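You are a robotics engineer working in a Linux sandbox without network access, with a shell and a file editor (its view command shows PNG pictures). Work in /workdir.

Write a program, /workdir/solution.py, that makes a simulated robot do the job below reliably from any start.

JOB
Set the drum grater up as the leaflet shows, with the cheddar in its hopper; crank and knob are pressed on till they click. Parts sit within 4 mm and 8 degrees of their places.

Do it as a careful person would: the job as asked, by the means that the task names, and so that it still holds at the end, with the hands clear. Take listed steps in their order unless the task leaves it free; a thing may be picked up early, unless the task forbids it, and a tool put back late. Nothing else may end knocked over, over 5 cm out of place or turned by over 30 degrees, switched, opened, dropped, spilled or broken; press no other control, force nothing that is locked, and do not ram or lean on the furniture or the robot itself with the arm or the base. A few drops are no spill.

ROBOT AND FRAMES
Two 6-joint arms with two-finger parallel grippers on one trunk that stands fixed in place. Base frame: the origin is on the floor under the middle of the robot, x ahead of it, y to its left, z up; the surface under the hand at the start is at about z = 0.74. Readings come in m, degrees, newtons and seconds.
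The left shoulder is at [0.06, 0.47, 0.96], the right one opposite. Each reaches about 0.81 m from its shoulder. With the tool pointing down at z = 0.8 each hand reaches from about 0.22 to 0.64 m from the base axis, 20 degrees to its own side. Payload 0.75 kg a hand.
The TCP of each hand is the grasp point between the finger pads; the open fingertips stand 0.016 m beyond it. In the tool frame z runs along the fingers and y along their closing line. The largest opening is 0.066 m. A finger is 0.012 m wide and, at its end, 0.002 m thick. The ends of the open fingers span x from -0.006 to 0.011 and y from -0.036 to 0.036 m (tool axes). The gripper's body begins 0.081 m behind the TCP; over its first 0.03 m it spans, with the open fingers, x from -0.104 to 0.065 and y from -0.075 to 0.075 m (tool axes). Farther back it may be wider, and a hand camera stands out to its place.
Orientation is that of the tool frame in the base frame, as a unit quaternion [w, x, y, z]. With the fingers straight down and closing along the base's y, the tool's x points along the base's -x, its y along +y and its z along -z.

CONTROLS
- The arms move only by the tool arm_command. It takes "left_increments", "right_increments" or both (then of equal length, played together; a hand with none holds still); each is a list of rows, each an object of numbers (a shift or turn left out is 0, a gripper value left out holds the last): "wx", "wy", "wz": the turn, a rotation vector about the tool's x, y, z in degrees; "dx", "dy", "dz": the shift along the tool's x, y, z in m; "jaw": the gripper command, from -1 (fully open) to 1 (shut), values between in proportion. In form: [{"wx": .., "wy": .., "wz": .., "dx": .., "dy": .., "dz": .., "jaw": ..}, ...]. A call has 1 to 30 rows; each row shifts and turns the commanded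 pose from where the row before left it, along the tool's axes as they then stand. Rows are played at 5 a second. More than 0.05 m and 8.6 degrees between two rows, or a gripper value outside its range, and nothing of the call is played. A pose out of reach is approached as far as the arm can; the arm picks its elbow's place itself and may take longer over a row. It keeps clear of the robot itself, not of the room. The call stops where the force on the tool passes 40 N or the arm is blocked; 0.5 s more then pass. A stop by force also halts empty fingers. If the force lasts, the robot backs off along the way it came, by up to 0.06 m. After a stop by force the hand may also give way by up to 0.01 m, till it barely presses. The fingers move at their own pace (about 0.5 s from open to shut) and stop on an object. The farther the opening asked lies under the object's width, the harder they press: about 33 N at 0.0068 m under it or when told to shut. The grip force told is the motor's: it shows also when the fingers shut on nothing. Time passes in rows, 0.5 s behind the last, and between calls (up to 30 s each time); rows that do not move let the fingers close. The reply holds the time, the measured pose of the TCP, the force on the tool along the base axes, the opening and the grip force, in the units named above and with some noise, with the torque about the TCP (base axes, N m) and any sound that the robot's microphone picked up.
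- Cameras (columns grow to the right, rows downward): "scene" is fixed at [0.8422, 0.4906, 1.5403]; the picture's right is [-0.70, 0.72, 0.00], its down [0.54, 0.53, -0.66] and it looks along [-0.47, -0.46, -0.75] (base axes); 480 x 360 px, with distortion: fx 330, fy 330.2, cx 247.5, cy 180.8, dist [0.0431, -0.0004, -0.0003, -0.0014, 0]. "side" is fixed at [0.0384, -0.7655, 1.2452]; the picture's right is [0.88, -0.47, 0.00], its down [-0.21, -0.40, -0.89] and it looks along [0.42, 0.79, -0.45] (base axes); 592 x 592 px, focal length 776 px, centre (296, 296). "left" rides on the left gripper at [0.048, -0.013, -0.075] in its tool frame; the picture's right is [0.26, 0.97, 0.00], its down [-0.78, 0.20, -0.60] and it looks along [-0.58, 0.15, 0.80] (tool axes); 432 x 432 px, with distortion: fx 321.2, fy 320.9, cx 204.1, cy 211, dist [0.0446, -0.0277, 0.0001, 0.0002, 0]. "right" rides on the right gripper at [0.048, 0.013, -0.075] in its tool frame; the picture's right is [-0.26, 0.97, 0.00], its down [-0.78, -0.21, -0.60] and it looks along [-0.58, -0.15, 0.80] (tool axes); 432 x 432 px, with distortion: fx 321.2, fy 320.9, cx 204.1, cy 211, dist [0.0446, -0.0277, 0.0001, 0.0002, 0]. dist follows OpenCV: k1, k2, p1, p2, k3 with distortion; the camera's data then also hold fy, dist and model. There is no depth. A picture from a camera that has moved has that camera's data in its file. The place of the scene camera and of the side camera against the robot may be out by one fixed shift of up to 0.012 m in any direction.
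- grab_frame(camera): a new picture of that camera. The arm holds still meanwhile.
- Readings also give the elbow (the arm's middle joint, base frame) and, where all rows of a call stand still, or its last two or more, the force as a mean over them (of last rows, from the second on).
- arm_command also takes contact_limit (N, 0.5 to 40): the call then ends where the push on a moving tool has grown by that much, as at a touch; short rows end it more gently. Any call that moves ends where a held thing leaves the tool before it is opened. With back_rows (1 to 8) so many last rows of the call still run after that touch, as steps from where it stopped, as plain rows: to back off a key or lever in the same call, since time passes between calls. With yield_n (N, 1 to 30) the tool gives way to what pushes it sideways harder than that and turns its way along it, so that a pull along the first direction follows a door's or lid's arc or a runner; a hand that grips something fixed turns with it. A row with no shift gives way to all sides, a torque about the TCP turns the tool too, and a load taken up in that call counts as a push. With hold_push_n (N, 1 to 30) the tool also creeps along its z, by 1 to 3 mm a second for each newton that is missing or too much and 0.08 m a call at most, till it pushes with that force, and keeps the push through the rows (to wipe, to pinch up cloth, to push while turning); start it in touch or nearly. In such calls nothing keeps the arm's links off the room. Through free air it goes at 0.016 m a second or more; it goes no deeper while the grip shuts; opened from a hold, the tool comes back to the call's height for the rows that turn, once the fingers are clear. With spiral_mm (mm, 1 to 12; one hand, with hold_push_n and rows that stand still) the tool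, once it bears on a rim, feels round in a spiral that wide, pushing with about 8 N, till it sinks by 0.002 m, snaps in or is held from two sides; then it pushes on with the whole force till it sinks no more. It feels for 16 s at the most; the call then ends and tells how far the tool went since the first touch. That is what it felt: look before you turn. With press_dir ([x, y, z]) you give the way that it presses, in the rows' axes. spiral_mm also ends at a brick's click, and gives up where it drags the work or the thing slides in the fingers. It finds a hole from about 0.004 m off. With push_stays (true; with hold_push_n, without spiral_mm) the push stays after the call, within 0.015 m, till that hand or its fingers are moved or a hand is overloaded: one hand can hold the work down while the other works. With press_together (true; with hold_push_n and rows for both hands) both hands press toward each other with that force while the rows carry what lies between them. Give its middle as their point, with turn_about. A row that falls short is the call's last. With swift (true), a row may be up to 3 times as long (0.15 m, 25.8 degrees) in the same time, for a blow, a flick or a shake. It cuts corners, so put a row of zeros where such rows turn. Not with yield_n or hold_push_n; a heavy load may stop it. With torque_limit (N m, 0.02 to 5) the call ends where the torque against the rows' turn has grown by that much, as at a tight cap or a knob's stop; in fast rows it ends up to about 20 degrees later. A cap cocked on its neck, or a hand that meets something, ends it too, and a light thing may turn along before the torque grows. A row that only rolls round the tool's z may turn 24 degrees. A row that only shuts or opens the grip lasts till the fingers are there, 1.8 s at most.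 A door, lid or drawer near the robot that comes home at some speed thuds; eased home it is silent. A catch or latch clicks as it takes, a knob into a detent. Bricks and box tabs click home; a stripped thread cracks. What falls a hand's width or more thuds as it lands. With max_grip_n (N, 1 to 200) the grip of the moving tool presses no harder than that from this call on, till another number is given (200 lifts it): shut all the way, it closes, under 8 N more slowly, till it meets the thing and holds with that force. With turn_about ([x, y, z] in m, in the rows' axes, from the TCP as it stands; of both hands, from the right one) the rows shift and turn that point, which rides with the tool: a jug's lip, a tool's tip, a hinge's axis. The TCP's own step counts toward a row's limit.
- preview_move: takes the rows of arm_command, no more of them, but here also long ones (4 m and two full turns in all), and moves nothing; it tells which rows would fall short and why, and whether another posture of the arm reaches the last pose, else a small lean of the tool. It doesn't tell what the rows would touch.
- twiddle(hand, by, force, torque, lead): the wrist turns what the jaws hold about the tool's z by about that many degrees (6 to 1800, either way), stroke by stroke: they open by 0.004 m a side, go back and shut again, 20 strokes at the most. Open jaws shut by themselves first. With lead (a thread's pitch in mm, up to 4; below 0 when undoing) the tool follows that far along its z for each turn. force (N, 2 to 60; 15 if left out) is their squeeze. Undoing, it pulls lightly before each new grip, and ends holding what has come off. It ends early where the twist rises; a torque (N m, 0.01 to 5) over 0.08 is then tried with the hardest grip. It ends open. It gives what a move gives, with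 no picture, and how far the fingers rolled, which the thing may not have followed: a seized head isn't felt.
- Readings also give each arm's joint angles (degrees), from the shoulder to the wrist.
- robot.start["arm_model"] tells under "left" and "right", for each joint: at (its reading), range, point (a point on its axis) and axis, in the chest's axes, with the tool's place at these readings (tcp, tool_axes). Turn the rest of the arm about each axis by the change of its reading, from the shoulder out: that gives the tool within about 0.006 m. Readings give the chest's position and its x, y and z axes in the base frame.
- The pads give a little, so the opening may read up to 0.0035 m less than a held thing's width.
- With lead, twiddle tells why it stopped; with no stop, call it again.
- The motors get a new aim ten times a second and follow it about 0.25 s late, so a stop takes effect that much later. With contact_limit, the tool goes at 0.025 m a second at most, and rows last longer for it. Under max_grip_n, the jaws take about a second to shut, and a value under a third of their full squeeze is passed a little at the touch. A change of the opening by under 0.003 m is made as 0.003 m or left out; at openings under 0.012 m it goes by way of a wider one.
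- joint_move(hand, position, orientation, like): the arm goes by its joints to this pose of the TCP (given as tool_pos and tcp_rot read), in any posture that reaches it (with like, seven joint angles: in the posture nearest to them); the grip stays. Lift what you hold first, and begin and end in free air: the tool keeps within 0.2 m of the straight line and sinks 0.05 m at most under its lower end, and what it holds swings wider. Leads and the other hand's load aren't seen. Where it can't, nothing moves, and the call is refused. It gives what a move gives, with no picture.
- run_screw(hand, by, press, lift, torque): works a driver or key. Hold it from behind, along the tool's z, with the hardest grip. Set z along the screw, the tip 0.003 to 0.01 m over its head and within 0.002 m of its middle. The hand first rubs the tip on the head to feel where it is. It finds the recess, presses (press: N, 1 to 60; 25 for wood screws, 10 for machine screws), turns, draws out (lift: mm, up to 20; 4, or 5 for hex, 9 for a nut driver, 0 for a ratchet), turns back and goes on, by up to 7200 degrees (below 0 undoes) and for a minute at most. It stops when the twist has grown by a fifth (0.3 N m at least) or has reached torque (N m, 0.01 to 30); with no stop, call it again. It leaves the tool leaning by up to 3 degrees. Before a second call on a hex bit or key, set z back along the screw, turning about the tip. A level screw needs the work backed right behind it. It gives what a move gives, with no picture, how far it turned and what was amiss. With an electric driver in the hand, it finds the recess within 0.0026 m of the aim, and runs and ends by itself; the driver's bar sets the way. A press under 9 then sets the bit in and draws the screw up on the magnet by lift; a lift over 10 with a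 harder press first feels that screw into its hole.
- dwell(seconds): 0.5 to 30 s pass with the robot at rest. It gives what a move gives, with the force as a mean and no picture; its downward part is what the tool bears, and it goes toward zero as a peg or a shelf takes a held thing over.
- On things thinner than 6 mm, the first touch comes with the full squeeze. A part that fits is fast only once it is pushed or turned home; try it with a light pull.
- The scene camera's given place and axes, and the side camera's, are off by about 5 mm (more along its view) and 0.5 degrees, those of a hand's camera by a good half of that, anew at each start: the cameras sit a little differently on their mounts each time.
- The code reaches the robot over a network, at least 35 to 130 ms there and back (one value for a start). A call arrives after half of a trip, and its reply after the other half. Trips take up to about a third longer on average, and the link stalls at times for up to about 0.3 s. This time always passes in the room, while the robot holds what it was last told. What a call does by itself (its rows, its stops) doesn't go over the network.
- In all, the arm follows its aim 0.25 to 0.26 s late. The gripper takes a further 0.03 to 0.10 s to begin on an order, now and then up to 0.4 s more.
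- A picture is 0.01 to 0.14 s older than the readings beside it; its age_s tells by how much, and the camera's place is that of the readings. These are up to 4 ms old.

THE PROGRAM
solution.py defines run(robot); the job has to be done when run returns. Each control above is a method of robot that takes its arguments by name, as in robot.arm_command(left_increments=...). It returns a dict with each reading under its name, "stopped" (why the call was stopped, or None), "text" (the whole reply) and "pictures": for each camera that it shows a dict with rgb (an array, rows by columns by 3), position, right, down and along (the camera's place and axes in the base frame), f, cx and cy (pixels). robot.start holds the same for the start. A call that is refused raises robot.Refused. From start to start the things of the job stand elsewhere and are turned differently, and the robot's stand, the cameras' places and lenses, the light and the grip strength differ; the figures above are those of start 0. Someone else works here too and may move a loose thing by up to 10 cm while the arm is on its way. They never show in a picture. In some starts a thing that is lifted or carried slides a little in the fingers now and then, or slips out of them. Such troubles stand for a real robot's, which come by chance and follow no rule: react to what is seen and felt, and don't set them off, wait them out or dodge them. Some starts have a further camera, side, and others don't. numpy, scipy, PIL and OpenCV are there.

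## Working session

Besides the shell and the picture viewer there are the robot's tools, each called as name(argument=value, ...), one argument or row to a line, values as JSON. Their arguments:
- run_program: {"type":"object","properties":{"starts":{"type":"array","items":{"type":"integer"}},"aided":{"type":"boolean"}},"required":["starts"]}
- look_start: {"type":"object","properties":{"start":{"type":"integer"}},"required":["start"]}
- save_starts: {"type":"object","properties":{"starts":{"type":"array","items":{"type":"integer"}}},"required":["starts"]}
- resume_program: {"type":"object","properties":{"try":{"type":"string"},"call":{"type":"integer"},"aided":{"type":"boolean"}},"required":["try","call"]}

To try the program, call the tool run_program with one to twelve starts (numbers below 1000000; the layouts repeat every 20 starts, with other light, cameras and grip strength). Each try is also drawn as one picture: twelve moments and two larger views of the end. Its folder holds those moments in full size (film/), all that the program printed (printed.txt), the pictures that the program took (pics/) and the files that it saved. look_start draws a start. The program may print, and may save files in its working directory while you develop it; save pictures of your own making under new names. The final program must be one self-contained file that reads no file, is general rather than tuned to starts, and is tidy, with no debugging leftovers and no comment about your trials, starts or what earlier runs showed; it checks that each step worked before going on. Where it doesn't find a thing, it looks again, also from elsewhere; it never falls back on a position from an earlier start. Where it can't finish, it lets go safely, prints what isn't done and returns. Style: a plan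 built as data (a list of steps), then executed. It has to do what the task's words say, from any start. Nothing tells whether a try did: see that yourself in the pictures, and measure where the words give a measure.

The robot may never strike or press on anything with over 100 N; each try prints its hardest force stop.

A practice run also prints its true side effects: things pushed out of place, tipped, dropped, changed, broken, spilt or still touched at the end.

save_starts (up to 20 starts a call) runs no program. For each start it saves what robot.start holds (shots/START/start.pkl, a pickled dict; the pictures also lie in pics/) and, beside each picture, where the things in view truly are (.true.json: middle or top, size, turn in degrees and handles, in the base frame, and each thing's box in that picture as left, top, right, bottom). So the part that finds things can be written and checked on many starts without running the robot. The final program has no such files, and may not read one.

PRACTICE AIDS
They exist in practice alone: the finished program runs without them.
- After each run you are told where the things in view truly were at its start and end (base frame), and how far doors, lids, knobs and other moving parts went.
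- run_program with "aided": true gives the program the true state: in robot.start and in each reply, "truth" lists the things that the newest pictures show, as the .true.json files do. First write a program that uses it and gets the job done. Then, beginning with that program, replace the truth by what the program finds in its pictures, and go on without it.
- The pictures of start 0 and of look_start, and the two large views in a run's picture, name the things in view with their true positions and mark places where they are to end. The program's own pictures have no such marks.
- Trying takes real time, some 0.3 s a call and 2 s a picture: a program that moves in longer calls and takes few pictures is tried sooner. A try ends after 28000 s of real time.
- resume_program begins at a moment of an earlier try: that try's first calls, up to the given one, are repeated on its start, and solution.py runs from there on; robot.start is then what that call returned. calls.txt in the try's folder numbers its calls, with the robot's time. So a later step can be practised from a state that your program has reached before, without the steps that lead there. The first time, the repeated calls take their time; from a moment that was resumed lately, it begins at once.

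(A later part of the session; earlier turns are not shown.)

```bash
cd /workdir; mkdir -p v; cat > t1.py <<'E'
import pickle,json,cv2,numpy as np
ims=[];ims2=[]
for s in range(20):
    d=pickle.load(open(f'shots/{s}/start.pkl','rb'))
    t=json.load(open(f'shots/{s}/pics/000_scene.true.json'))
    print('== start',s,list(d['pictures']),d['pictures']['scene']['position'],d['pictures']['side']['position'],d['left_tool_pos'],d['right_tool_pos'])
    for th in t['things']:
        print('   ',th['name'],th['centre'],th['size'],th['yaw'],th['tilt'],th['foot_top_z'])
    ims.append(d['pictures']['scene']['rgb'][:,:,::-1]); ims2.append(d['pictures']['side']['rgb'][:,:,::-1])
cv2.imwrite('v/scenes.png',np.vstack([np.hstack(ims[i*4:i*4+4]) for i in range(5)]))
for k in range(0,18,6):
  cv2.imwrite(f'v/sides{k}.png',np.vstack([np.hstack(ims2[k+i*3:k+i*3+3]) for i in range(2)]))
E
python3 t1.py
```

```text
== start 0 ['scene', 'right', 'left', 'side'] [0.8422 0.4906 1.5403] [ 0.0384 -0.7655  1.2452] [0.3493, 0.0572, 1.0069] [0.4381, -0.3315, 0.9976]
    grater base [0.431, 0.005, 0.757] [0.18, 0.112, 0.034] 2.0 0 [0.74, 0.774]
    grater post [0.423, -0.15, 0.791] [0.032, 0.032, 0.078] -3.0 0 [0.752, 0.83]
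    grater barrel [0.423, 0.248, 0.798] [0.078, 0.06, 0.092] 9.0 0 [0.752, 0.844]
    grating drum [0.339, 0.355, 0.779] [0.056, 0.056, 0.107] 83.0 91 [0.75, 0.808]
    grater hopper [0.469, -0.297, 0.778] [0.046, 0.046, 0.052] -128.0 0 [0.752, 0.804]
    cheddar block [0.344, -0.359, 0.773] [0.032, 0.032, 0.042] -72.0 0 [0.752, 0.794]
    grater pusher [0.402, -0.36, 0.782] [0.044, 0.044, 0.06] -72.0 0 [0.752, 0.812]
    small blue bowl [0.507, 0.361, 0.775] [0.091, 0.091, 0.046] 145.0 0 [0.752, 0.798]
    grater crank [0.333, -0.182, 0.764] [0.086, 0.024, 0.03] 6.0 90 [0.752, 0.776]
    grater knob [0.329, -0.264, 0.764] [0.024, 0.024, 0.033] 6.0 90 [0.749, 0.778]
    prep board [0.396, -0.265, 0.746] [0.27, 0.23, 0.012] -84.0 0 [0.74, 0.752]
    prep board [0.391, 0.3, 0.75] [0.27, 0.23, 0.02] -97.0 0 [0.74, 0.76]
    grater leaflet [0.667, 0.063, 0.873] [0.42, 0.193, 0.265] -85.0 0 [0.74, 1.005]
== start 1 ['scene', 'right', 'left', 'side'] [0.0604 0.7432 1.3416] [ 0.0648 -0.9035  1.5129] [0.3374, 0.1085, 1.0467] [0.3216, -0.1483, 1.0678]
    grater base [0.488, 0.068, 0.757] [0.18, 0.112, 0.034] -25.0 0 [0.74, 0.774]
    grater post [0.596, -0.075, 0.76] [0.032, 0.032, 0.078] -12.0 80 [0.737, 0.783]
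    grater barrel [0.394, 0.267, 0.798] [0.078, 0.06, 0.092] 104.0 0 [0.752, 0.844]
    grating drum [0.411, 0.404, 0.779] [0.056, 0.056, 0.107] 74.0 91 [0.75, 0.808]
    grater hopper [0.556, -0.202, 0.778] [0.046, 0.046, 0.052] 104.0 0 [0.752, 0.804]
    cheddar block [0.393, -0.275, 0.773] [0.032, 0.032, 0.042] -96.0 0 [0.752, 0.794]
    grater pusher [0.452, -0.268, 0.782] [0.044, 0.044, 0.06] -98.0 0 [0.752, 0.812]
    small blue bowl [0.545, 0.315, 0.775] [0.091, 0.091, 0.046] -143.0 0 [0.752, 0.798]
    grater crank [0.392, -0.125, 0.764] [0.086, 0.024, 0.03] 3.0 90 [0.752, 0.776]
    grater knob [0.383, -0.207, 0.764] [0.024, 0.024, 0.033] 3.0 90 [0.749, 0.778]
    prep board [0.45, -0.212, 0.746] [0.27, 0.23, 0.012] -87.0 0 [0.74, 0.752]
    prep board [0.453, 0.342, 0.75] [0.27, 0.23, 0.02] -106.0 0 [0.74, 0.76]
    grater leaflet [0.725, 0.055, 0.873] [0.42, 0.193, 0.265] -90.0 0 [0.74, 1.005]
== start 2 ['scene', 'right', 'left', 'side'] [0.5268 0.9635 1.6918] [-0.6172 -1.5911  1.9763] [0.2885, 0.0332, 1.0823] [0.4014, -0.34, 1.0078]
    grater base [0.464, 0.001, 0.757] [0.18, 0.112, 0.034] 114.0 0 [0.74, 0.774]
    grater post [0.329, -0.398, 0.791] [0.032, 0.032, 0.078] 10.0 0 [0.752, 0.83]
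    grater barrel [0.408, 0.212, 0.798] [0.078, 0.06, 0.092] -22.0 0 [0.752, 0.844]
    grating drum [0.364, 0.353, 0.779] [0.056, 0.056, 0.107] 84.0 91 [0.75, 0.808]
    grater hopper [0.489, -0.289, 0.778] [0.046, 0.046, 0.052] -16.0 0 [0.752, 0.804]
    cheddar block [0.559, -0.359, 0.756] [0.032, 0.032, 0.042] -96.0 90 [0.74, 0.772]
    grater pusher [0.405, -0.313, 0.782] [0.044, 0.044, 0.06] -164.0 0 [0.752, 0.812]
    small blue bowl [0.479, 0.356, 0.775] [0.091, 0.091, 0.046] -96.0 0 [0.752, 0.798]
    grater crank [0.329, -0.191, 0.764] [0.086, 0.024, 0.03] 7.0 90 [0.752, 0.776]
    grater knob [0.326, -0.274, 0.764] [0.024, 0.024, 0.033] 7.0 90 [0.749, 0.778]
    prep board [0.392, -0.275, 0.746] [0.27, 0.23, 0.012] -83.0 0 [0.74, 0.752]
    grater leaflet [0.666, -0.041, 0.873] [0.42, 0.193, 0.265] -89.0 0 [0.74, 1.005]
    prep board [0.417, 0.3, 0.75] [0.27, 0.23, 0.02] -96.0 0 [0.74, 0.76]
== start 3 ['scene', 'right', 'left', 'side'] [0.1862 0.6294 1.3819] [ 0.8338 -0.6166  1.4647] [0.3527, 0.0355, 1.0317] [0.4592, -0.3846, 1.0485]
    grater base [0.533, -0.054, 0.757] [0.18, 0.112, 0.034] -91.0 0 [0.74, 0.774]
    grater post [0.423, -0.448, 0.791] [0.032, 0.032, 0.078] 127.0 0 [0.752, 0.83]
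    grater barrel [0.421, 0.112, 0.798] [0.078, 0.06, 0.092] -48.0 0 [0.752, 0.844]
    grating drum [0.411, 0.248, 0.779] [0.056, 0.056, 0.107] 90.0 91 [0.75, 0.808]
    grater hopper [0.554, -0.422, 0.778] [0.046, 0.046, 0.052] -117.0 0 [0.752, 0.804]
    cheddar block [0.363, -0.374, 0.773] [0.032, 0.032, 0.042] 132.0 0 [0.752, 0.794]
    grater pusher [0.462, -0.348, 0.782] [0.044, 0.044, 0.06] -72.0 0 [0.752, 0.812]
    small blue bowl [0.539, 0.24, 0.775] [0.091, 0.091, 0.046] 175.0 0 [0.752, 0.798]
    grater crank [0.42, -0.226, 0.764] [0.086, 0.024, 0.03] -5.0 90 [0.752, 0.776]
    grater knob [0.401, -0.306, 0.764] [0.024, 0.024, 0.033] -5.0 90 [0.749, 0.778]
    prep board [0.466, -0.32, 0.746] [0.27, 0.23, 0.012] -95.0 0 [0.74, 0.752]
    prep board [0.469, 0.2, 0.75] [0.27, 0.23, 0.02] -90.0 0 [0.74, 0.76]
    grater leaflet [0.718, -0.015, 0.873] [0.42, 0.193, 0.265] -87.0 0 [0.74, 1.005]
== start 4 ['scene', 'right', 'left', 'side'] [0.7506 0.3688 1.6458] [-0.1273  0.7402  1.902 ] [0.3353, 0.1148, 0.9935] [0.308, -0.1757, 1.0722]
    grater base [0.415, 0.054, 0.757] [0.18, 0.112, 0.034] 89.0 0 [0.74, 0.774]
    grater post [0.437, -0.096, 0.791] [0.032, 0.032, 0.078] -36.0 0 [0.752, 0.83]
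    grater barrel [0.299, 0.28, 0.798] [0.078, 0.06, 0.092] -101.0 0 [0.752, 0.844]
    grating drum [0.297, 0.434, 0.779] [0.056, 0.056, 0.107] 83.0 91 [0.75, 0.808]
    grater hopper [0.454, -0.237, 0.778] [0.046, 0.046, 0.052] 18.0 0 [0.752, 0.804]
    cheddar block [0.355, -0.218, 0.773] [0.032, 0.032, 0.042] 173.0 0 [0.752, 0.794]
    grater pusher [0.323, -0.302, 0.782] [0.044, 0.044, 0.06] 36.0 0 [0.752, 0.812]
    small blue bowl [0.446, 0.338, 0.775] [0.091, 0.091, 0.046] 127.0 0 [0.752, 0.798]
    grater crank [0.296, -0.126, 0.764] [0.086, 0.024, 0.03] 0.0 90 [0.752, 0.776]
    grater knob [0.282, -0.208, 0.764] [0.024, 0.024, 0.033] 0.0 90 [0.749, 0.778]
    prep board [0.348, -0.217, 0.746] [0.27, 0.23, 0.012] -90.0 0 [0.74, 0.752]
    grater leaflet [0.622, 0.001, 0.873] [0.42, 0.193, 0.265] -85.0 0 [0.74, 1.005]
    prep board [0.349, 0.379, 0.75] [0.27, 0.23, 0.02] -97.0 0 [0.74, 0.76]
== start 5 ['scene', 'right', 'left', 'side'] [-0.021   1.0618  1.5015] [-0.1235 -0.4767  1.336 ] [0.3316, 0.1247, 1.0291] [0.4153, -0.2671, 1.0022]
    grater base [0.506, 0.056, 0.757] [0.18, 0.112, 0.034] -89.0 0 [0.74, 0.774]
    grater post [0.478, -0.121, 0.791] [0.032, 0.032, 0.078] -80.0 0 [0.752, 0.83]
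    grater barrel [0.442, 0.279, 0.798] [0.078, 0.06, 0.092] 105.0 0 [0.752, 0.844]
    grating drum [0.421, 0.427, 0.779] [0.056, 0.056, 0.107] 76.0 91 [0.75, 0.808]
    grater hopper [0.588, -0.227, 0.771] [0.046, 0.046, 0.052] 60.0 19 [0.739, 0.803]
    cheddar block [0.355, -0.284, 0.773] [0.032, 0.032, 0.042] 162.0 0 [0.752, 0.794]
    grater pusher [0.523, -0.303, 0.782] [0.044, 0.044, 0.06] -52.0 0 [0.752, 0.812]
    small blue bowl [0.552, 0.239, 0.775] [0.091, 0.091, 0.046] -108.0 0 [0.752, 0.798]
    grater crank [0.382, -0.137, 0.764] [0.086, 0.024, 0.03] 4.0 90 [0.752, 0.776]
    grater knob [0.375, -0.219, 0.764] [0.024, 0.024, 0.033] 4.0 90 [0.749, 0.778]
    prep board [0.441, -0.223, 0.746] [0.27, 0.23, 0.012] -86.0 0 [0.74, 0.752]
    prep board [0.466, 0.366, 0.75] [0.27, 0.23, 0.02] -104.0 0 [0.74, 0.76]
    grater leaflet [0.724, 0.055, 0.873] [0.42, 0.193, 0.265] -90.0 0 [0.74, 1.005]
== start 6 ['scene', 'right', 'left', 'side'] [0.7334 0.581  1.5601] [-0.0639  0.7556  1.3785] [0.3376, 0.1075, 1.0477] [0.311, -0.1696, 1.0678]
    grater base [0.424, 0.051, 0.757] [0.18, 0.112, 0.034] -70.0 0 [0.74, 0.774]
    grater post [0.381, -0.351, 0.791] [0.032, 0.032, 0.078] -129.0 0 [0.752, 0.83]
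    grater barrel [0.354, 0.246, 0.798] [0.078, 0.06, 0.092] 142.0 0 [0.752, 0.844]
    grating drum [0.308, 0.368, 0.779] [0.056, 0.056, 0.107] 90.0 91 [0.75, 0.808]
    grater hopper [0.524, -0.227, 0.763] [0.046, 0.046, 0.052] -93.0 90 [0.74, 0.786]
    cheddar block [0.505, -0.331, 0.756] [0.032, 0.032, 0.042] -30.0 90 [0.74, 0.772]
    grater pusher [0.343, -0.278, 0.782] [0.044, 0.044, 0.06] 178.0 0 [0.752, 0.812]
    small blue bowl [0.421, 0.436, 0.775] [0.091, 0.091, 0.046] 25.0 0 [0.752, 0.798]
    grater crank [0.296, -0.127, 0.764] [0.086, 0.024, 0.03] 0.0 90 [0.752, 0.776]
    grater knob [0.283, -0.209, 0.764] [0.024, 0.024, 0.033] 0.0 90 [0.749, 0.778]
    prep board [0.349, -0.217, 0.746] [0.27, 0.23, 0.012] -90.0 0 [0.74, 0.752]
    grater leaflet [0.624, 0.055, 0.873] [0.42, 0.193, 0.265] -90.0 0 [0.74, 1.005]
    prep board [0.366, 0.32, 0.75] [0.27, 0.23, 0.02] -90.0 0 [0.74, 0.76]
== start 7 ['scene', 'right', 'left', 'side'] [0.0885 0.8525 1.4003] [ 0.6855 -0.5407  1.3998] [0.3744, 0.1851, 1.0047] [0.3368, -0.1078, 0.9944]
    grater base [0.427, 0.137, 0.757] [0.18, 0.112, 0.034] -46.0 0 [0.74, 0.774]
    grater post [0.483, -0.042, 0.791] [0.032, 0.032, 0.078] -22.0 0 [0.752, 0.83]
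    grater barrel [0.489, 0.332, 0.798] [0.078, 0.06, 0.092] 101.0 0 [0.752, 0.844]
    grating drum [0.345, 0.467, 0.779] [0.056, 0.056, 0.107] 87.0 91 [0.75, 0.808]
    grater hopper [0.414, -0.125, 0.778] [0.046, 0.046, 0.052] -119.0 0 [0.752, 0.804]
    cheddar block [0.319, -0.22, 0.773] [0.032, 0.032, 0.042] 49.0 0 [0.752, 0.794]
    grater pusher [0.57, -0.207, 0.761] [0.044, 0.044, 0.06] 51.0 83 [0.735, 0.786]
    small blue bowl [0.512, 0.502, 0.775] [0.091, 0.091, 0.046] 13.0 0 [0.752, 0.798]
    grater crank [0.346, -0.027, 0.764] [0.086, 0.024, 0.03] 0.0 90 [0.752, 0.776]
    grater knob [0.333, -0.109, 0.764] [0.024, 0.024, 0.033] 0.0 90 [0.749, 0.778]
    prep board [0.399, -0.117, 0.746] [0.27, 0.23, 0.012] -90.0 0 [0.74, 0.752]
    prep board [0.401, 0.416, 0.75] [0.27, 0.23, 0.02] -93.0 0 [0.74, 0.76]
    grater leaflet [0.671, 0.088, 0.873] [0.42, 0.193, 0.265] -87.0 0 [0.74, 1.005]
== start 8 ['scene', 'right', 'left', 'side'] [0.1518 0.7084 1.4444] [ 0.767  -0.6057  1.3456] [0.2778, 0.0847, 1.0743] [0.3575, -0.2179, 1.0167]
    grater base [0.531, 0.049, 0.757] [0.18, 0.112, 0.034] -88.0 0 [0.74, 0.774]
    grater post [0.549, -0.119, 0.791] [0.032, 0.032, 0.078] -112.0 0 [0.752, 0.83]
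    grater barrel [0.542, 0.209, 0.798] [0.078, 0.06, 0.092] -22.0 0 [0.752, 0.844]
    grating drum [0.379, 0.342, 0.779] [0.056, 0.056, 0.107] 91.0 91 [0.75, 0.808]
    grater hopper [0.483, -0.213, 0.778] [0.046, 0.046, 0.052] -174.0 0 [0.752, 0.804]
    cheddar block [0.352, -0.286, 0.773] [0.032, 0.032, 0.042] 90.0 0 [0.752, 0.794]
    grater pusher [0.624, -0.233, 0.761] [0.044, 0.044, 0.06] -177.0 83 [0.735, 0.786]
    small blue bowl [0.53, 0.399, 0.775] [0.091, 0.091, 0.046] 39.0 0 [0.752, 0.798]
    grater crank [0.389, -0.138, 0.764] [0.086, 0.024, 0.03] 1.0 90 [0.752, 0.776]
    grater knob [0.377, -0.22, 0.764] [0.024, 0.024, 0.033] 1.0 90 [0.749, 0.778]
    prep board [0.443, -0.227, 0.746] [0.27, 0.23, 0.012] -89.0 0 [0.74, 0.752]
    prep board [0.438, 0.296, 0.75] [0.27, 0.23, 0.02] -89.0 0 [0.74, 0.76]
== start 9 ['scene', 'right', 'left', 'side'] [ 0.1971 -0.6518  1.5085] [0.8449 0.1829 1.6189] [0.3542, 0.0128, 1.017] [0.4089, -0.4102, 0.9778]
    grater base [0.462, -0.04, 0.757] [0.18, 0.112, 0.034] -92.0 0 [0.74, 0.774]
    grater post [0.432, -0.202, 0.791] [0.032, 0.032, 0.078] -82.0 0 [0.752, 0.83]
    grater barrel [0.483, 0.23, 0.798] [0.078, 0.06, 0.092] 82.0 0 [0.752, 0.844]
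    grating drum [0.356, 0.272, 0.779] [0.056, 0.056, 0.107] 89.0 91 [0.75, 0.808]
    grater hopper [0.495, -0.325, 0.778] [0.046, 0.046, 0.052] -19.0 0 [0.752, 0.804]
    cheddar block [0.395, -0.352, 0.773] [0.032, 0.032, 0.042] -22.0 0 [0.752, 0.794]
    grater pusher [0.454, -0.403, 0.782] [0.044, 0.044, 0.06] -92.0 0 [0.752, 0.812]
    small blue bowl [0.358, 0.14, 0.775] [0.091, 0.091, 0.046] 74.0 0 [0.752, 0.798]
    grater crank [0.341, -0.217, 0.764] [0.086, 0.024, 0.03] -2.0 90 [0.752, 0.776]
    grater knob [0.325, -0.298, 0.764] [0.024, 0.024, 0.033] -2.0 90 [0.749, 0.778]
    prep board [0.391, -0.309, 0.746] [0.27, 0.23, 0.012] -92.0 0 [0.74, 0.752]
    prep board [0.414, 0.224, 0.75] [0.27, 0.23, 0.02] -91.0 0 [0.74, 0.76]
    grater leaflet [0.666, -0.033, 0.873] [0.42, 0.193, 0.265] -86.0 0 [0.74, 1.005]
== start 10 ['scene', 'right', 'left', 'side'] [-0.012   0.858   1.3821] [0.6113 1.0369 1.805 ] [0.356, 0.2203, 1.0548] [0.3363, -0.1098, 0.9862]
    grater base [0.463, 0.153, 0.757] [0.18, 0.112, 0.034] -105.0 0 [0.74, 0.774]
    grater post [0.549, -0.023, 0.762] [0.032, 0.032, 0.078] -90.0 76 [0.737, 0.787]
    grater barrel [0.39, 0.32, 0.798] [0.078, 0.06, 0.092] -21.0 0 [0.752, 0.844]
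    grating drum [0.324, 0.475, 0.779] [0.056, 0.056, 0.107] 84.0 91 [0.75, 0.808]
    grater hopper [0.444, -0.142, 0.778] [0.046, 0.046, 0.052] 59.0 0 [0.752, 0.804]
    cheddar block [0.341, -0.18, 0.773] [0.032, 0.032, 0.042] -44.0 0 [0.752, 0.794]
    grater pusher [0.456, -0.219, 0.782] [0.044, 0.044, 0.06] -92.0 0 [0.752, 0.812]
    small blue bowl [0.484, 0.535, 0.775] [0.091, 0.091, 0.046] -73.0 0 [0.752, 0.798]
    grater crank [0.343, -0.034, 0.764] [0.086, 0.024, 0.03] -2.0 90 [0.752, 0.776]
    grater knob [0.327, -0.115, 0.764] [0.024, 0.024, 0.033] -2.0 90 [0.749, 0.778]
    prep board [0.393, -0.125, 0.746] [0.27, 0.23, 0.012] -92.0 0 [0.74, 0.752]
    prep board [0.376, 0.421, 0.75] [0.27, 0.23, 0.02] -96.0 0 [0.74, 0.76]
    grater leaflet [0.675, 0.155, 0.873] [0.42, 0.193, 0.265] -90.0 0 [0.74, 1.005]
== start 11 ['scene', 'right', 'left', 'side'] [-0.1057 -0.397   1.5471] [ 0.6474 -0.5568  1.5464] [0.3896, 0.1521, 0.9808] [0.3422, -0.2413, 1.0553]
    grater base [0.499, 0.042, 0.757] [0.18, 0.112, 0.034] 96.0 0 [0.74, 0.774]
    grater post [0.499, -0.196, 0.791] [0.032, 0.032, 0.078] 134.0 0 [0.752, 0.83]
    grater barrel [0.366, 0.243, 0.798] [0.078, 0.06, 0.092] -81.0 0 [0.752, 0.844]
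    grating drum [0.39, 0.371, 0.779] [0.056, 0.056, 0.107] 83.0 91 [0.75, 0.808]
    grater hopper [0.475, -0.279, 0.778] [0.046, 0.046, 0.052] 105.0 0 [0.752, 0.804]
    cheddar block [0.347, -0.3, 0.773] [0.032, 0.032, 0.042] 130.0 0 [0.752, 0.794]
    grater pusher [0.624, -0.306, 0.761] [0.044, 0.044, 0.06] 57.0 83 [0.735, 0.786]
    small blue bowl [0.543, 0.451, 0.772] [0.091, 0.091, 0.046] 144.0 21 [0.728, 0.816]
    grater crank [0.396, -0.127, 0.764] [0.086, 0.024, 0.03] 0.0 90 [0.752, 0.776]
    grater knob [0.383, -0.209, 0.764] [0.024, 0.024, 0.033] 0.0 90 [0.749, 0.778]
    prep board [0.441, 0.316, 0.75] [0.27, 0.23, 0.02] -97.0 0 [0.74, 0.76]
    prep board [0.449, -0.217, 0.746] [0.27, 0.23, 0.012] -90.0 0 [0.74, 0.752]
    grater leaflet [0.72, 0.039, 0.873] [0.42, 0.193, 0.265] -91.0 0 [0.74, 1.005]
== start 12 ['scene', 'right', 'left', 'side'] [0.844  0.5427 1.4604] [-0.1729 -0.5641  1.3498] [0.2854, 0.052, 1.0683] [0.3931, -0.2728, 1.0036]
    grater base [0.481, 0.009, 0.757] [0.18, 0.112, 0.034] -99.0 0 [0.74, 0.774]
    grater post [0.484, -0.102, 0.763] [0.032, 0.032, 0.078] 175.0 74 [0.737, 0.789]
    grater barrel [0.398, 0.393, 0.798] [0.078, 0.06, 0.092] -176.0 0 [0.752, 0.844]
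    grating drum [0.304, 0.318, 0.779] [0.056, 0.056, 0.107] 93.0 91 [0.75, 0.808]
    grater hopper [0.469, -0.355, 0.778] [0.046, 0.046, 0.052] 61.0 0 [0.752, 0.804]
    cheddar block [0.317, -0.317, 0.773] [0.032, 0.032, 0.042] 114.0 0 [0.752, 0.794]
    grater pusher [0.389, -0.371, 0.782] [0.044, 0.044, 0.06] 8.0 0 [0.752, 0.812]
    small blue bowl [0.318, 0.165, 0.775] [0.091, 0.091, 0.046] -179.0 0 [0.752, 0.798]
    grater crank [0.349, -0.173, 0.764] [0.086, 0.024, 0.03] -5.0 90 [0.752, 0.776]
    grater knob [0.33, -0.253, 0.764] [0.024, 0.024, 0.033] -5.0 90 [0.749, 0.778]
    prep board [0.395, -0.267, 0.746] [0.27, 0.23, 0.012] -95.0 0 [0.74, 0.752]
    prep board [0.364, 0.273, 0.75] [0.27, 0.23, 0.02] -87.0 0 [0.74, 0.76]
    grater leaflet [0.673, 0.016, 0.873] [0.42, 0.193, 0.265] -93.0 0 [0.74, 1.005]
== start 13 ['scene', 'right', 'left', 'side'] [ 0.6923 -0.3509  1.5937] [-0.4325  1.2535  1.8453] [0.2665, 0.1146, 1.0672] [0.3172, -0.1573, 1.0621]
    grater base [0.458, 0.113, 0.757] [0.18, 0.112, 0.034] -95.0 0 [0.74, 0.774]
    grater post [0.538, 0.004, 0.756] [0.032, 0.032, 0.078] -128.0 90 [0.74, 0.772]
    grater barrel [0.378, 0.312, 0.798] [0.078, 0.06, 0.092] -73.0 0 [0.752, 0.844]
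    grating drum [0.296, 0.426, 0.779] [0.056, 0.056, 0.107] 90.0 91 [0.75, 0.808]
    grater hopper [0.403, -0.162, 0.778] [0.046, 0.046, 0.052] 126.0 0 [0.752, 0.804]
    cheddar block [0.306, -0.233, 0.773] [0.032, 0.032, 0.042] -7.0 0 [0.752, 0.794]
    grater pusher [0.465, -0.259, 0.782] [0.044, 0.044, 0.06] -90.0 0 [0.752, 0.812]
    small blue bowl [0.428, 0.495, 0.775] [0.091, 0.091, 0.046] -27.0 0 [0.752, 0.798]
    grater crank [0.346, -0.077, 0.764] [0.086, 0.024, 0.03] 0.0 90 [0.752, 0.776]
    grater knob [0.333, -0.159, 0.764] [0.024, 0.024, 0.033] 0.0 90 [0.749, 0.778]
    prep board [0.399, -0.167, 0.746] [0.27, 0.23, 0.012] -90.0 0 [0.74, 0.752]
    prep board [0.354, 0.378, 0.75] [0.27, 0.23, 0.02] -90.0 0 [0.74, 0.76]
== start 14 ['scene', 'right', 'left', 'side'] [ 0.7977 -0.777   1.6218] [-0.2602 -0.6025  2.2044] [0.3756, 0.1849, 0.9859] [0.3105, -0.1708, 1.0686]
    grater base [0.478, 0.089, 0.757] [0.18, 0.112, 0.034] -103.0 0 [0.74, 0.774]
    grater post [0.434, -0.109, 0.791] [0.032, 0.032, 0.078] 127.0 0 [0.752, 0.83]
    grater barrel [0.504, 0.318, 0.798] [0.078, 0.06, 0.092] -142.0 0 [0.752, 0.844]
    grating drum [0.35, 0.434, 0.779] [0.056, 0.056, 0.107] 83.0 91 [0.75, 0.808]
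    grater hopper [0.528, -0.159, 0.775] [0.046, 0.046, 0.052] -136.0 24 [0.738, 0.812]
    cheddar block [0.431, -0.195, 0.773] [0.032, 0.032, 0.042] -58.0 0 [0.752, 0.794]
    grater pusher [0.445, -0.258, 0.782] [0.044, 0.044, 0.06] -91.0 0 [0.752, 0.812]
    small blue bowl [0.365, 0.293, 0.775] [0.091, 0.091, 0.046] -56.0 0 [0.752, 0.798]
    grater crank [0.341, -0.084, 0.764] [0.086, 0.024, 0.03] 4.0 90 [0.752, 0.776]
    grater knob [0.334, -0.167, 0.764] [0.024, 0.024, 0.033] 5.0 90 [0.749, 0.778]
    prep board [0.402, 0.379, 0.75] [0.27, 0.23, 0.02] -97.0 0 [0.74, 0.76]
    prep board [0.401, -0.17, 0.746] [0.27, 0.23, 0.012] -86.0 0 [0.74, 0.752]
    grater leaflet [0.671, 0.1, 0.873] [0.42, 0.193, 0.265] -92.0 0 [0.74, 1.005]
== start 15 ['scene', 'right', 'left', 'side'] [-0.33    0.8724  2.2279] [ 0.9229 -0.5361  1.9182] [0.3503, 0.0555, 1.0361] [0.3134, -0.1644, 1.0589]
    grater base [0.492, 0.047, 0.757] [0.18, 0.112, 0.034] -74.0 0 [0.74, 0.774]
    grater post [0.433, -0.193, 0.791] [0.032, 0.032, 0.078] -165.0 0 [0.752, 0.83]
    grater barrel [0.38, 0.258, 0.798] [0.078, 0.06, 0.092] 102.0 0 [0.752, 0.844]
    grating drum [0.394, 0.38, 0.779] [0.056, 0.056, 0.107] 82.0 91 [0.75, 0.808]
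    grater hopper [0.523, -0.297, 0.778] [0.046, 0.046, 0.052] 165.0 0 [0.752, 0.804]
    cheddar block [0.428, -0.26, 0.773] [0.032, 0.032, 0.042] -178.0 0 [0.752, 0.794]
    grater pusher [0.448, -0.321, 0.782] [0.044, 0.044, 0.06] 93.0 0 [0.752, 0.812]
    small blue bowl [0.567, 0.441, 0.775] [0.091, 0.091, 0.046] 171.0 0 [0.752, 0.798]
    grater crank [0.371, -0.145, 0.764] [0.086, 0.024, 0.03] 5.0 90 [0.752, 0.776]
    grater knob [0.365, -0.227, 0.764] [0.024, 0.024, 0.033] 5.0 90 [0.749, 0.778]
    prep board [0.432, -0.23, 0.746] [0.27, 0.23, 0.012] -85.0 0 [0.74, 0.752]
    prep board [0.445, 0.325, 0.75] [0.27, 0.23, 0.02] -98.0 0 [0.74, 0.76]
    grater leaflet [0.725, 0.108, 0.873] [0.42, 0.193, 0.265] -87.0 0 [0.74, 1.005]
== start 16 ['scene', 'right', 'left', 'side'] [0.6919 0.8501 1.3619] [-0.4351 -1.5726  1.9684] [0.2656, 0.1169, 1.08] [0.3372, -0.1095, 1.0428]
    grater base [0.427, 0.108, 0.757] [0.18, 0.112, 0.034] -99.0 0 [0.74, 0.774]
    grater post [0.35, -0.006, 0.756] [0.032, 0.032, 0.078] -79.0 90 [0.74, 0.772]
    grater barrel [0.376, 0.307, 0.798] [0.078, 0.06, 0.092] 16.0 0 [0.752, 0.844]
    grating drum [0.335, 0.463, 0.779] [0.056, 0.056, 0.107] 81.0 91 [0.75, 0.808]
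    grater hopper [0.419, -0.166, 0.778] [0.046, 0.046, 0.052] 27.0 0 [0.752, 0.804]
    cheddar block [0.44, -0.221, 0.773] [0.032, 0.032, 0.042] -74.0 0 [0.752, 0.794]
    grater pusher [0.513, -0.262, 0.782] [0.044, 0.044, 0.06] 100.0 0 [0.752, 0.812]
    small blue bowl [0.465, 0.51, 0.775] [0.091, 0.091, 0.046] -91.0 0 [0.752, 0.798]
    grater crank [0.318, -0.117, 0.764] [0.086, 0.024, 0.03] 15.0 90 [0.752, 0.776]
    grater knob [0.327, -0.199, 0.764] [0.024, 0.024, 0.033] 15.0 90 [0.749, 0.778]
    prep board [0.393, -0.191, 0.746] [0.27, 0.23, 0.012] -75.0 0 [0.74, 0.752]
    grater leaflet [0.674, 0.034, 0.873] [0.42, 0.193, 0.265] -85.0 0 [0.74, 1.005]
== start 17 ['scene', 'right', 'left', 'side'] [0.8521 0.5369 1.584 ] [ 0.0856 -0.7534  1.8347] [0.3876, 0.1573, 0.9748] [0.4052, -0.202, 0.995]
    grater base [0.494, 0.047, 0.757] [0.18, 0.112, 0.034] -101.0 0 [0.74, 0.774]
    grater post [0.451, -0.195, 0.791] [0.032, 0.032, 0.078] 150.0 0 [0.752, 0.83]
    grater barrel [0.429, 0.253, 0.798] [0.078, 0.06, 0.092] 63.0 0 [0.752, 0.844]
    grating drum [0.371, 0.391, 0.779] [0.056, 0.056, 0.107] 82.0 91 [0.75, 0.808]
    grater hopper [0.544, -0.239, 0.778] [0.046, 0.046, 0.052] -30.0 0 [0.752, 0.804]
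    cheddar block [0.346, -0.263, 0.773] [0.032, 0.032, 0.042] 130.0 0 [0.752, 0.794]
    grater pusher [0.462, -0.315, 0.782] [0.044, 0.044, 0.06] 107.0 0 [0.752, 0.812]
    small blue bowl [0.563, 0.425, 0.772] [0.091, 0.091, 0.046] -147.0 20 [0.728, 0.815]
    grater crank [0.406, -0.124, 0.764] [0.086, 0.024, 0.03] -5.0 90 [0.752, 0.776]
    grater knob [0.386, -0.204, 0.764] [0.024, 0.024, 0.033] -5.0 90 [0.749, 0.778]
    prep board [0.451, -0.218, 0.746] [0.27, 0.23, 0.012] -95.0 0 [0.74, 0.752]
    prep board [0.422, 0.336, 0.75] [0.27, 0.23, 0.02] -98.0 0 [0.74, 0.76]
    grater leaflet [0.718, 0.013, 0.873] [0.42, 0.193, 0.265] -84.0 0 [0.74, 1.005]
== start 18 ['scene', 'right', 'left', 'side'] [ 0.8202 -0.4242  1.5169] [-0.3372  1.0061  2.142 ] [0.3891, 0.1522, 0.9533] [0.3718, -0.1916, 0.9858]
    grater base [0.442, 0.078, 0.757] [0.18, 0.112, 0.034] -88.0 0 [0.74, 0.774]
    grater post [0.41, -0.292, 0.791] [0.032, 0.032, 0.078] -146.0 0 [0.752, 0.83]
    grater barrel [0.499, 0.291, 0.798] [0.078, 0.06, 0.092] -115.0 0 [0.752, 0.844]
    grating drum [0.329, 0.452, 0.779] [0.056, 0.056, 0.107] 89.0 91 [0.75, 0.808]
    grater hopper [0.39, -0.152, 0.778] [0.046, 0.046, 0.052] 93.0 0 [0.752, 0.804]
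    cheddar block [0.51, -0.166, 0.773] [0.032, 0.032, 0.042] -120.0 0 [0.752, 0.794]
    grater pusher [0.584, -0.25, 0.761] [0.044, 0.044, 0.06] 82.0 83 [0.735, 0.786]
    small blue bowl [0.474, 0.491, 0.775] [0.091, 0.091, 0.046] -137.0 0 [0.752, 0.798]
    grater crank [0.346, -0.077, 0.764] [0.086, 0.024, 0.03] 0.0 90 [0.752, 0.776]
    grater knob [0.333, -0.159, 0.764] [0.024, 0.024, 0.033] 0.0 90 [0.749, 0.778]
    prep board [0.399, -0.167, 0.746] [0.27, 0.23, 0.012] -90.0 0 [0.74, 0.752]
    grater leaflet [0.674, 0.105, 0.873] [0.42, 0.193, 0.265] -90.0 0 [0.74, 1.005]
    prep board [0.386, 0.403, 0.75] [0.27, 0.23, 0.02] -91.0 0 [0.74, 0.76]
== start 19 ['scene', 'right', 'left', 'side'] [-0.1383 -0.3783  1.466 ] [ 0.7718 -0.9591  2.0757] [0.3199, 0.1526, 1.0147] [0.3223, -0.1476, 1.0194]
    grater base [0.431, 0.091, 0.757] [0.18, 0.112, 0.034] -93.0 0 [0.74, 0.774]
    grater post [0.451, -0.093, 0.791] [0.032, 0.032, 0.078] 50.0 0 [0.752, 0.83]
    grater barrel [0.331, 0.278, 0.798] [0.078, 0.06, 0.092] 35.0 0 [0.752, 0.844]
    grating drum [0.308, 0.429, 0.779] [0.056, 0.056, 0.107] 82.0 91 [0.75, 0.808]
    grater hopper [0.583, -0.19, 0.763] [0.046, 0.046, 0.052] 89.0 90 [0.74, 0.786]
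    cheddar block [0.315, -0.271, 0.773] [0.032, 0.032, 0.042] -70.0 0 [0.752, 0.794]
    grater pusher [0.431, -0.242, 0.782] [0.044, 0.044, 0.06] -75.0 0 [0.752, 0.812]
    small blue bowl [0.455, 0.411, 0.775] [0.091, 0.091, 0.046] -120.0 0 [0.752, 0.798]
    grater crank [0.339, -0.086, 0.764] [0.086, 0.024, 0.03] 3.0 90 [0.752, 0.776]
    grater knob [0.33, -0.168, 0.764] [0.024, 0.024, 0.033] 3.0 90 [0.749, 0.778]
    prep board [0.396, -0.173, 0.746] [0.27, 0.23, 0.012] -87.0 0 [0.74, 0.752]
    prep board [0.359, 0.374, 0.75] [0.27, 0.23, 0.02] -98.0 0 [0.74, 0.76]
    grater leaflet [0.674, 0.054, 0.873] [0.42, 0.193, 0.265] -89.0 0 [0.74, 1.005]
```

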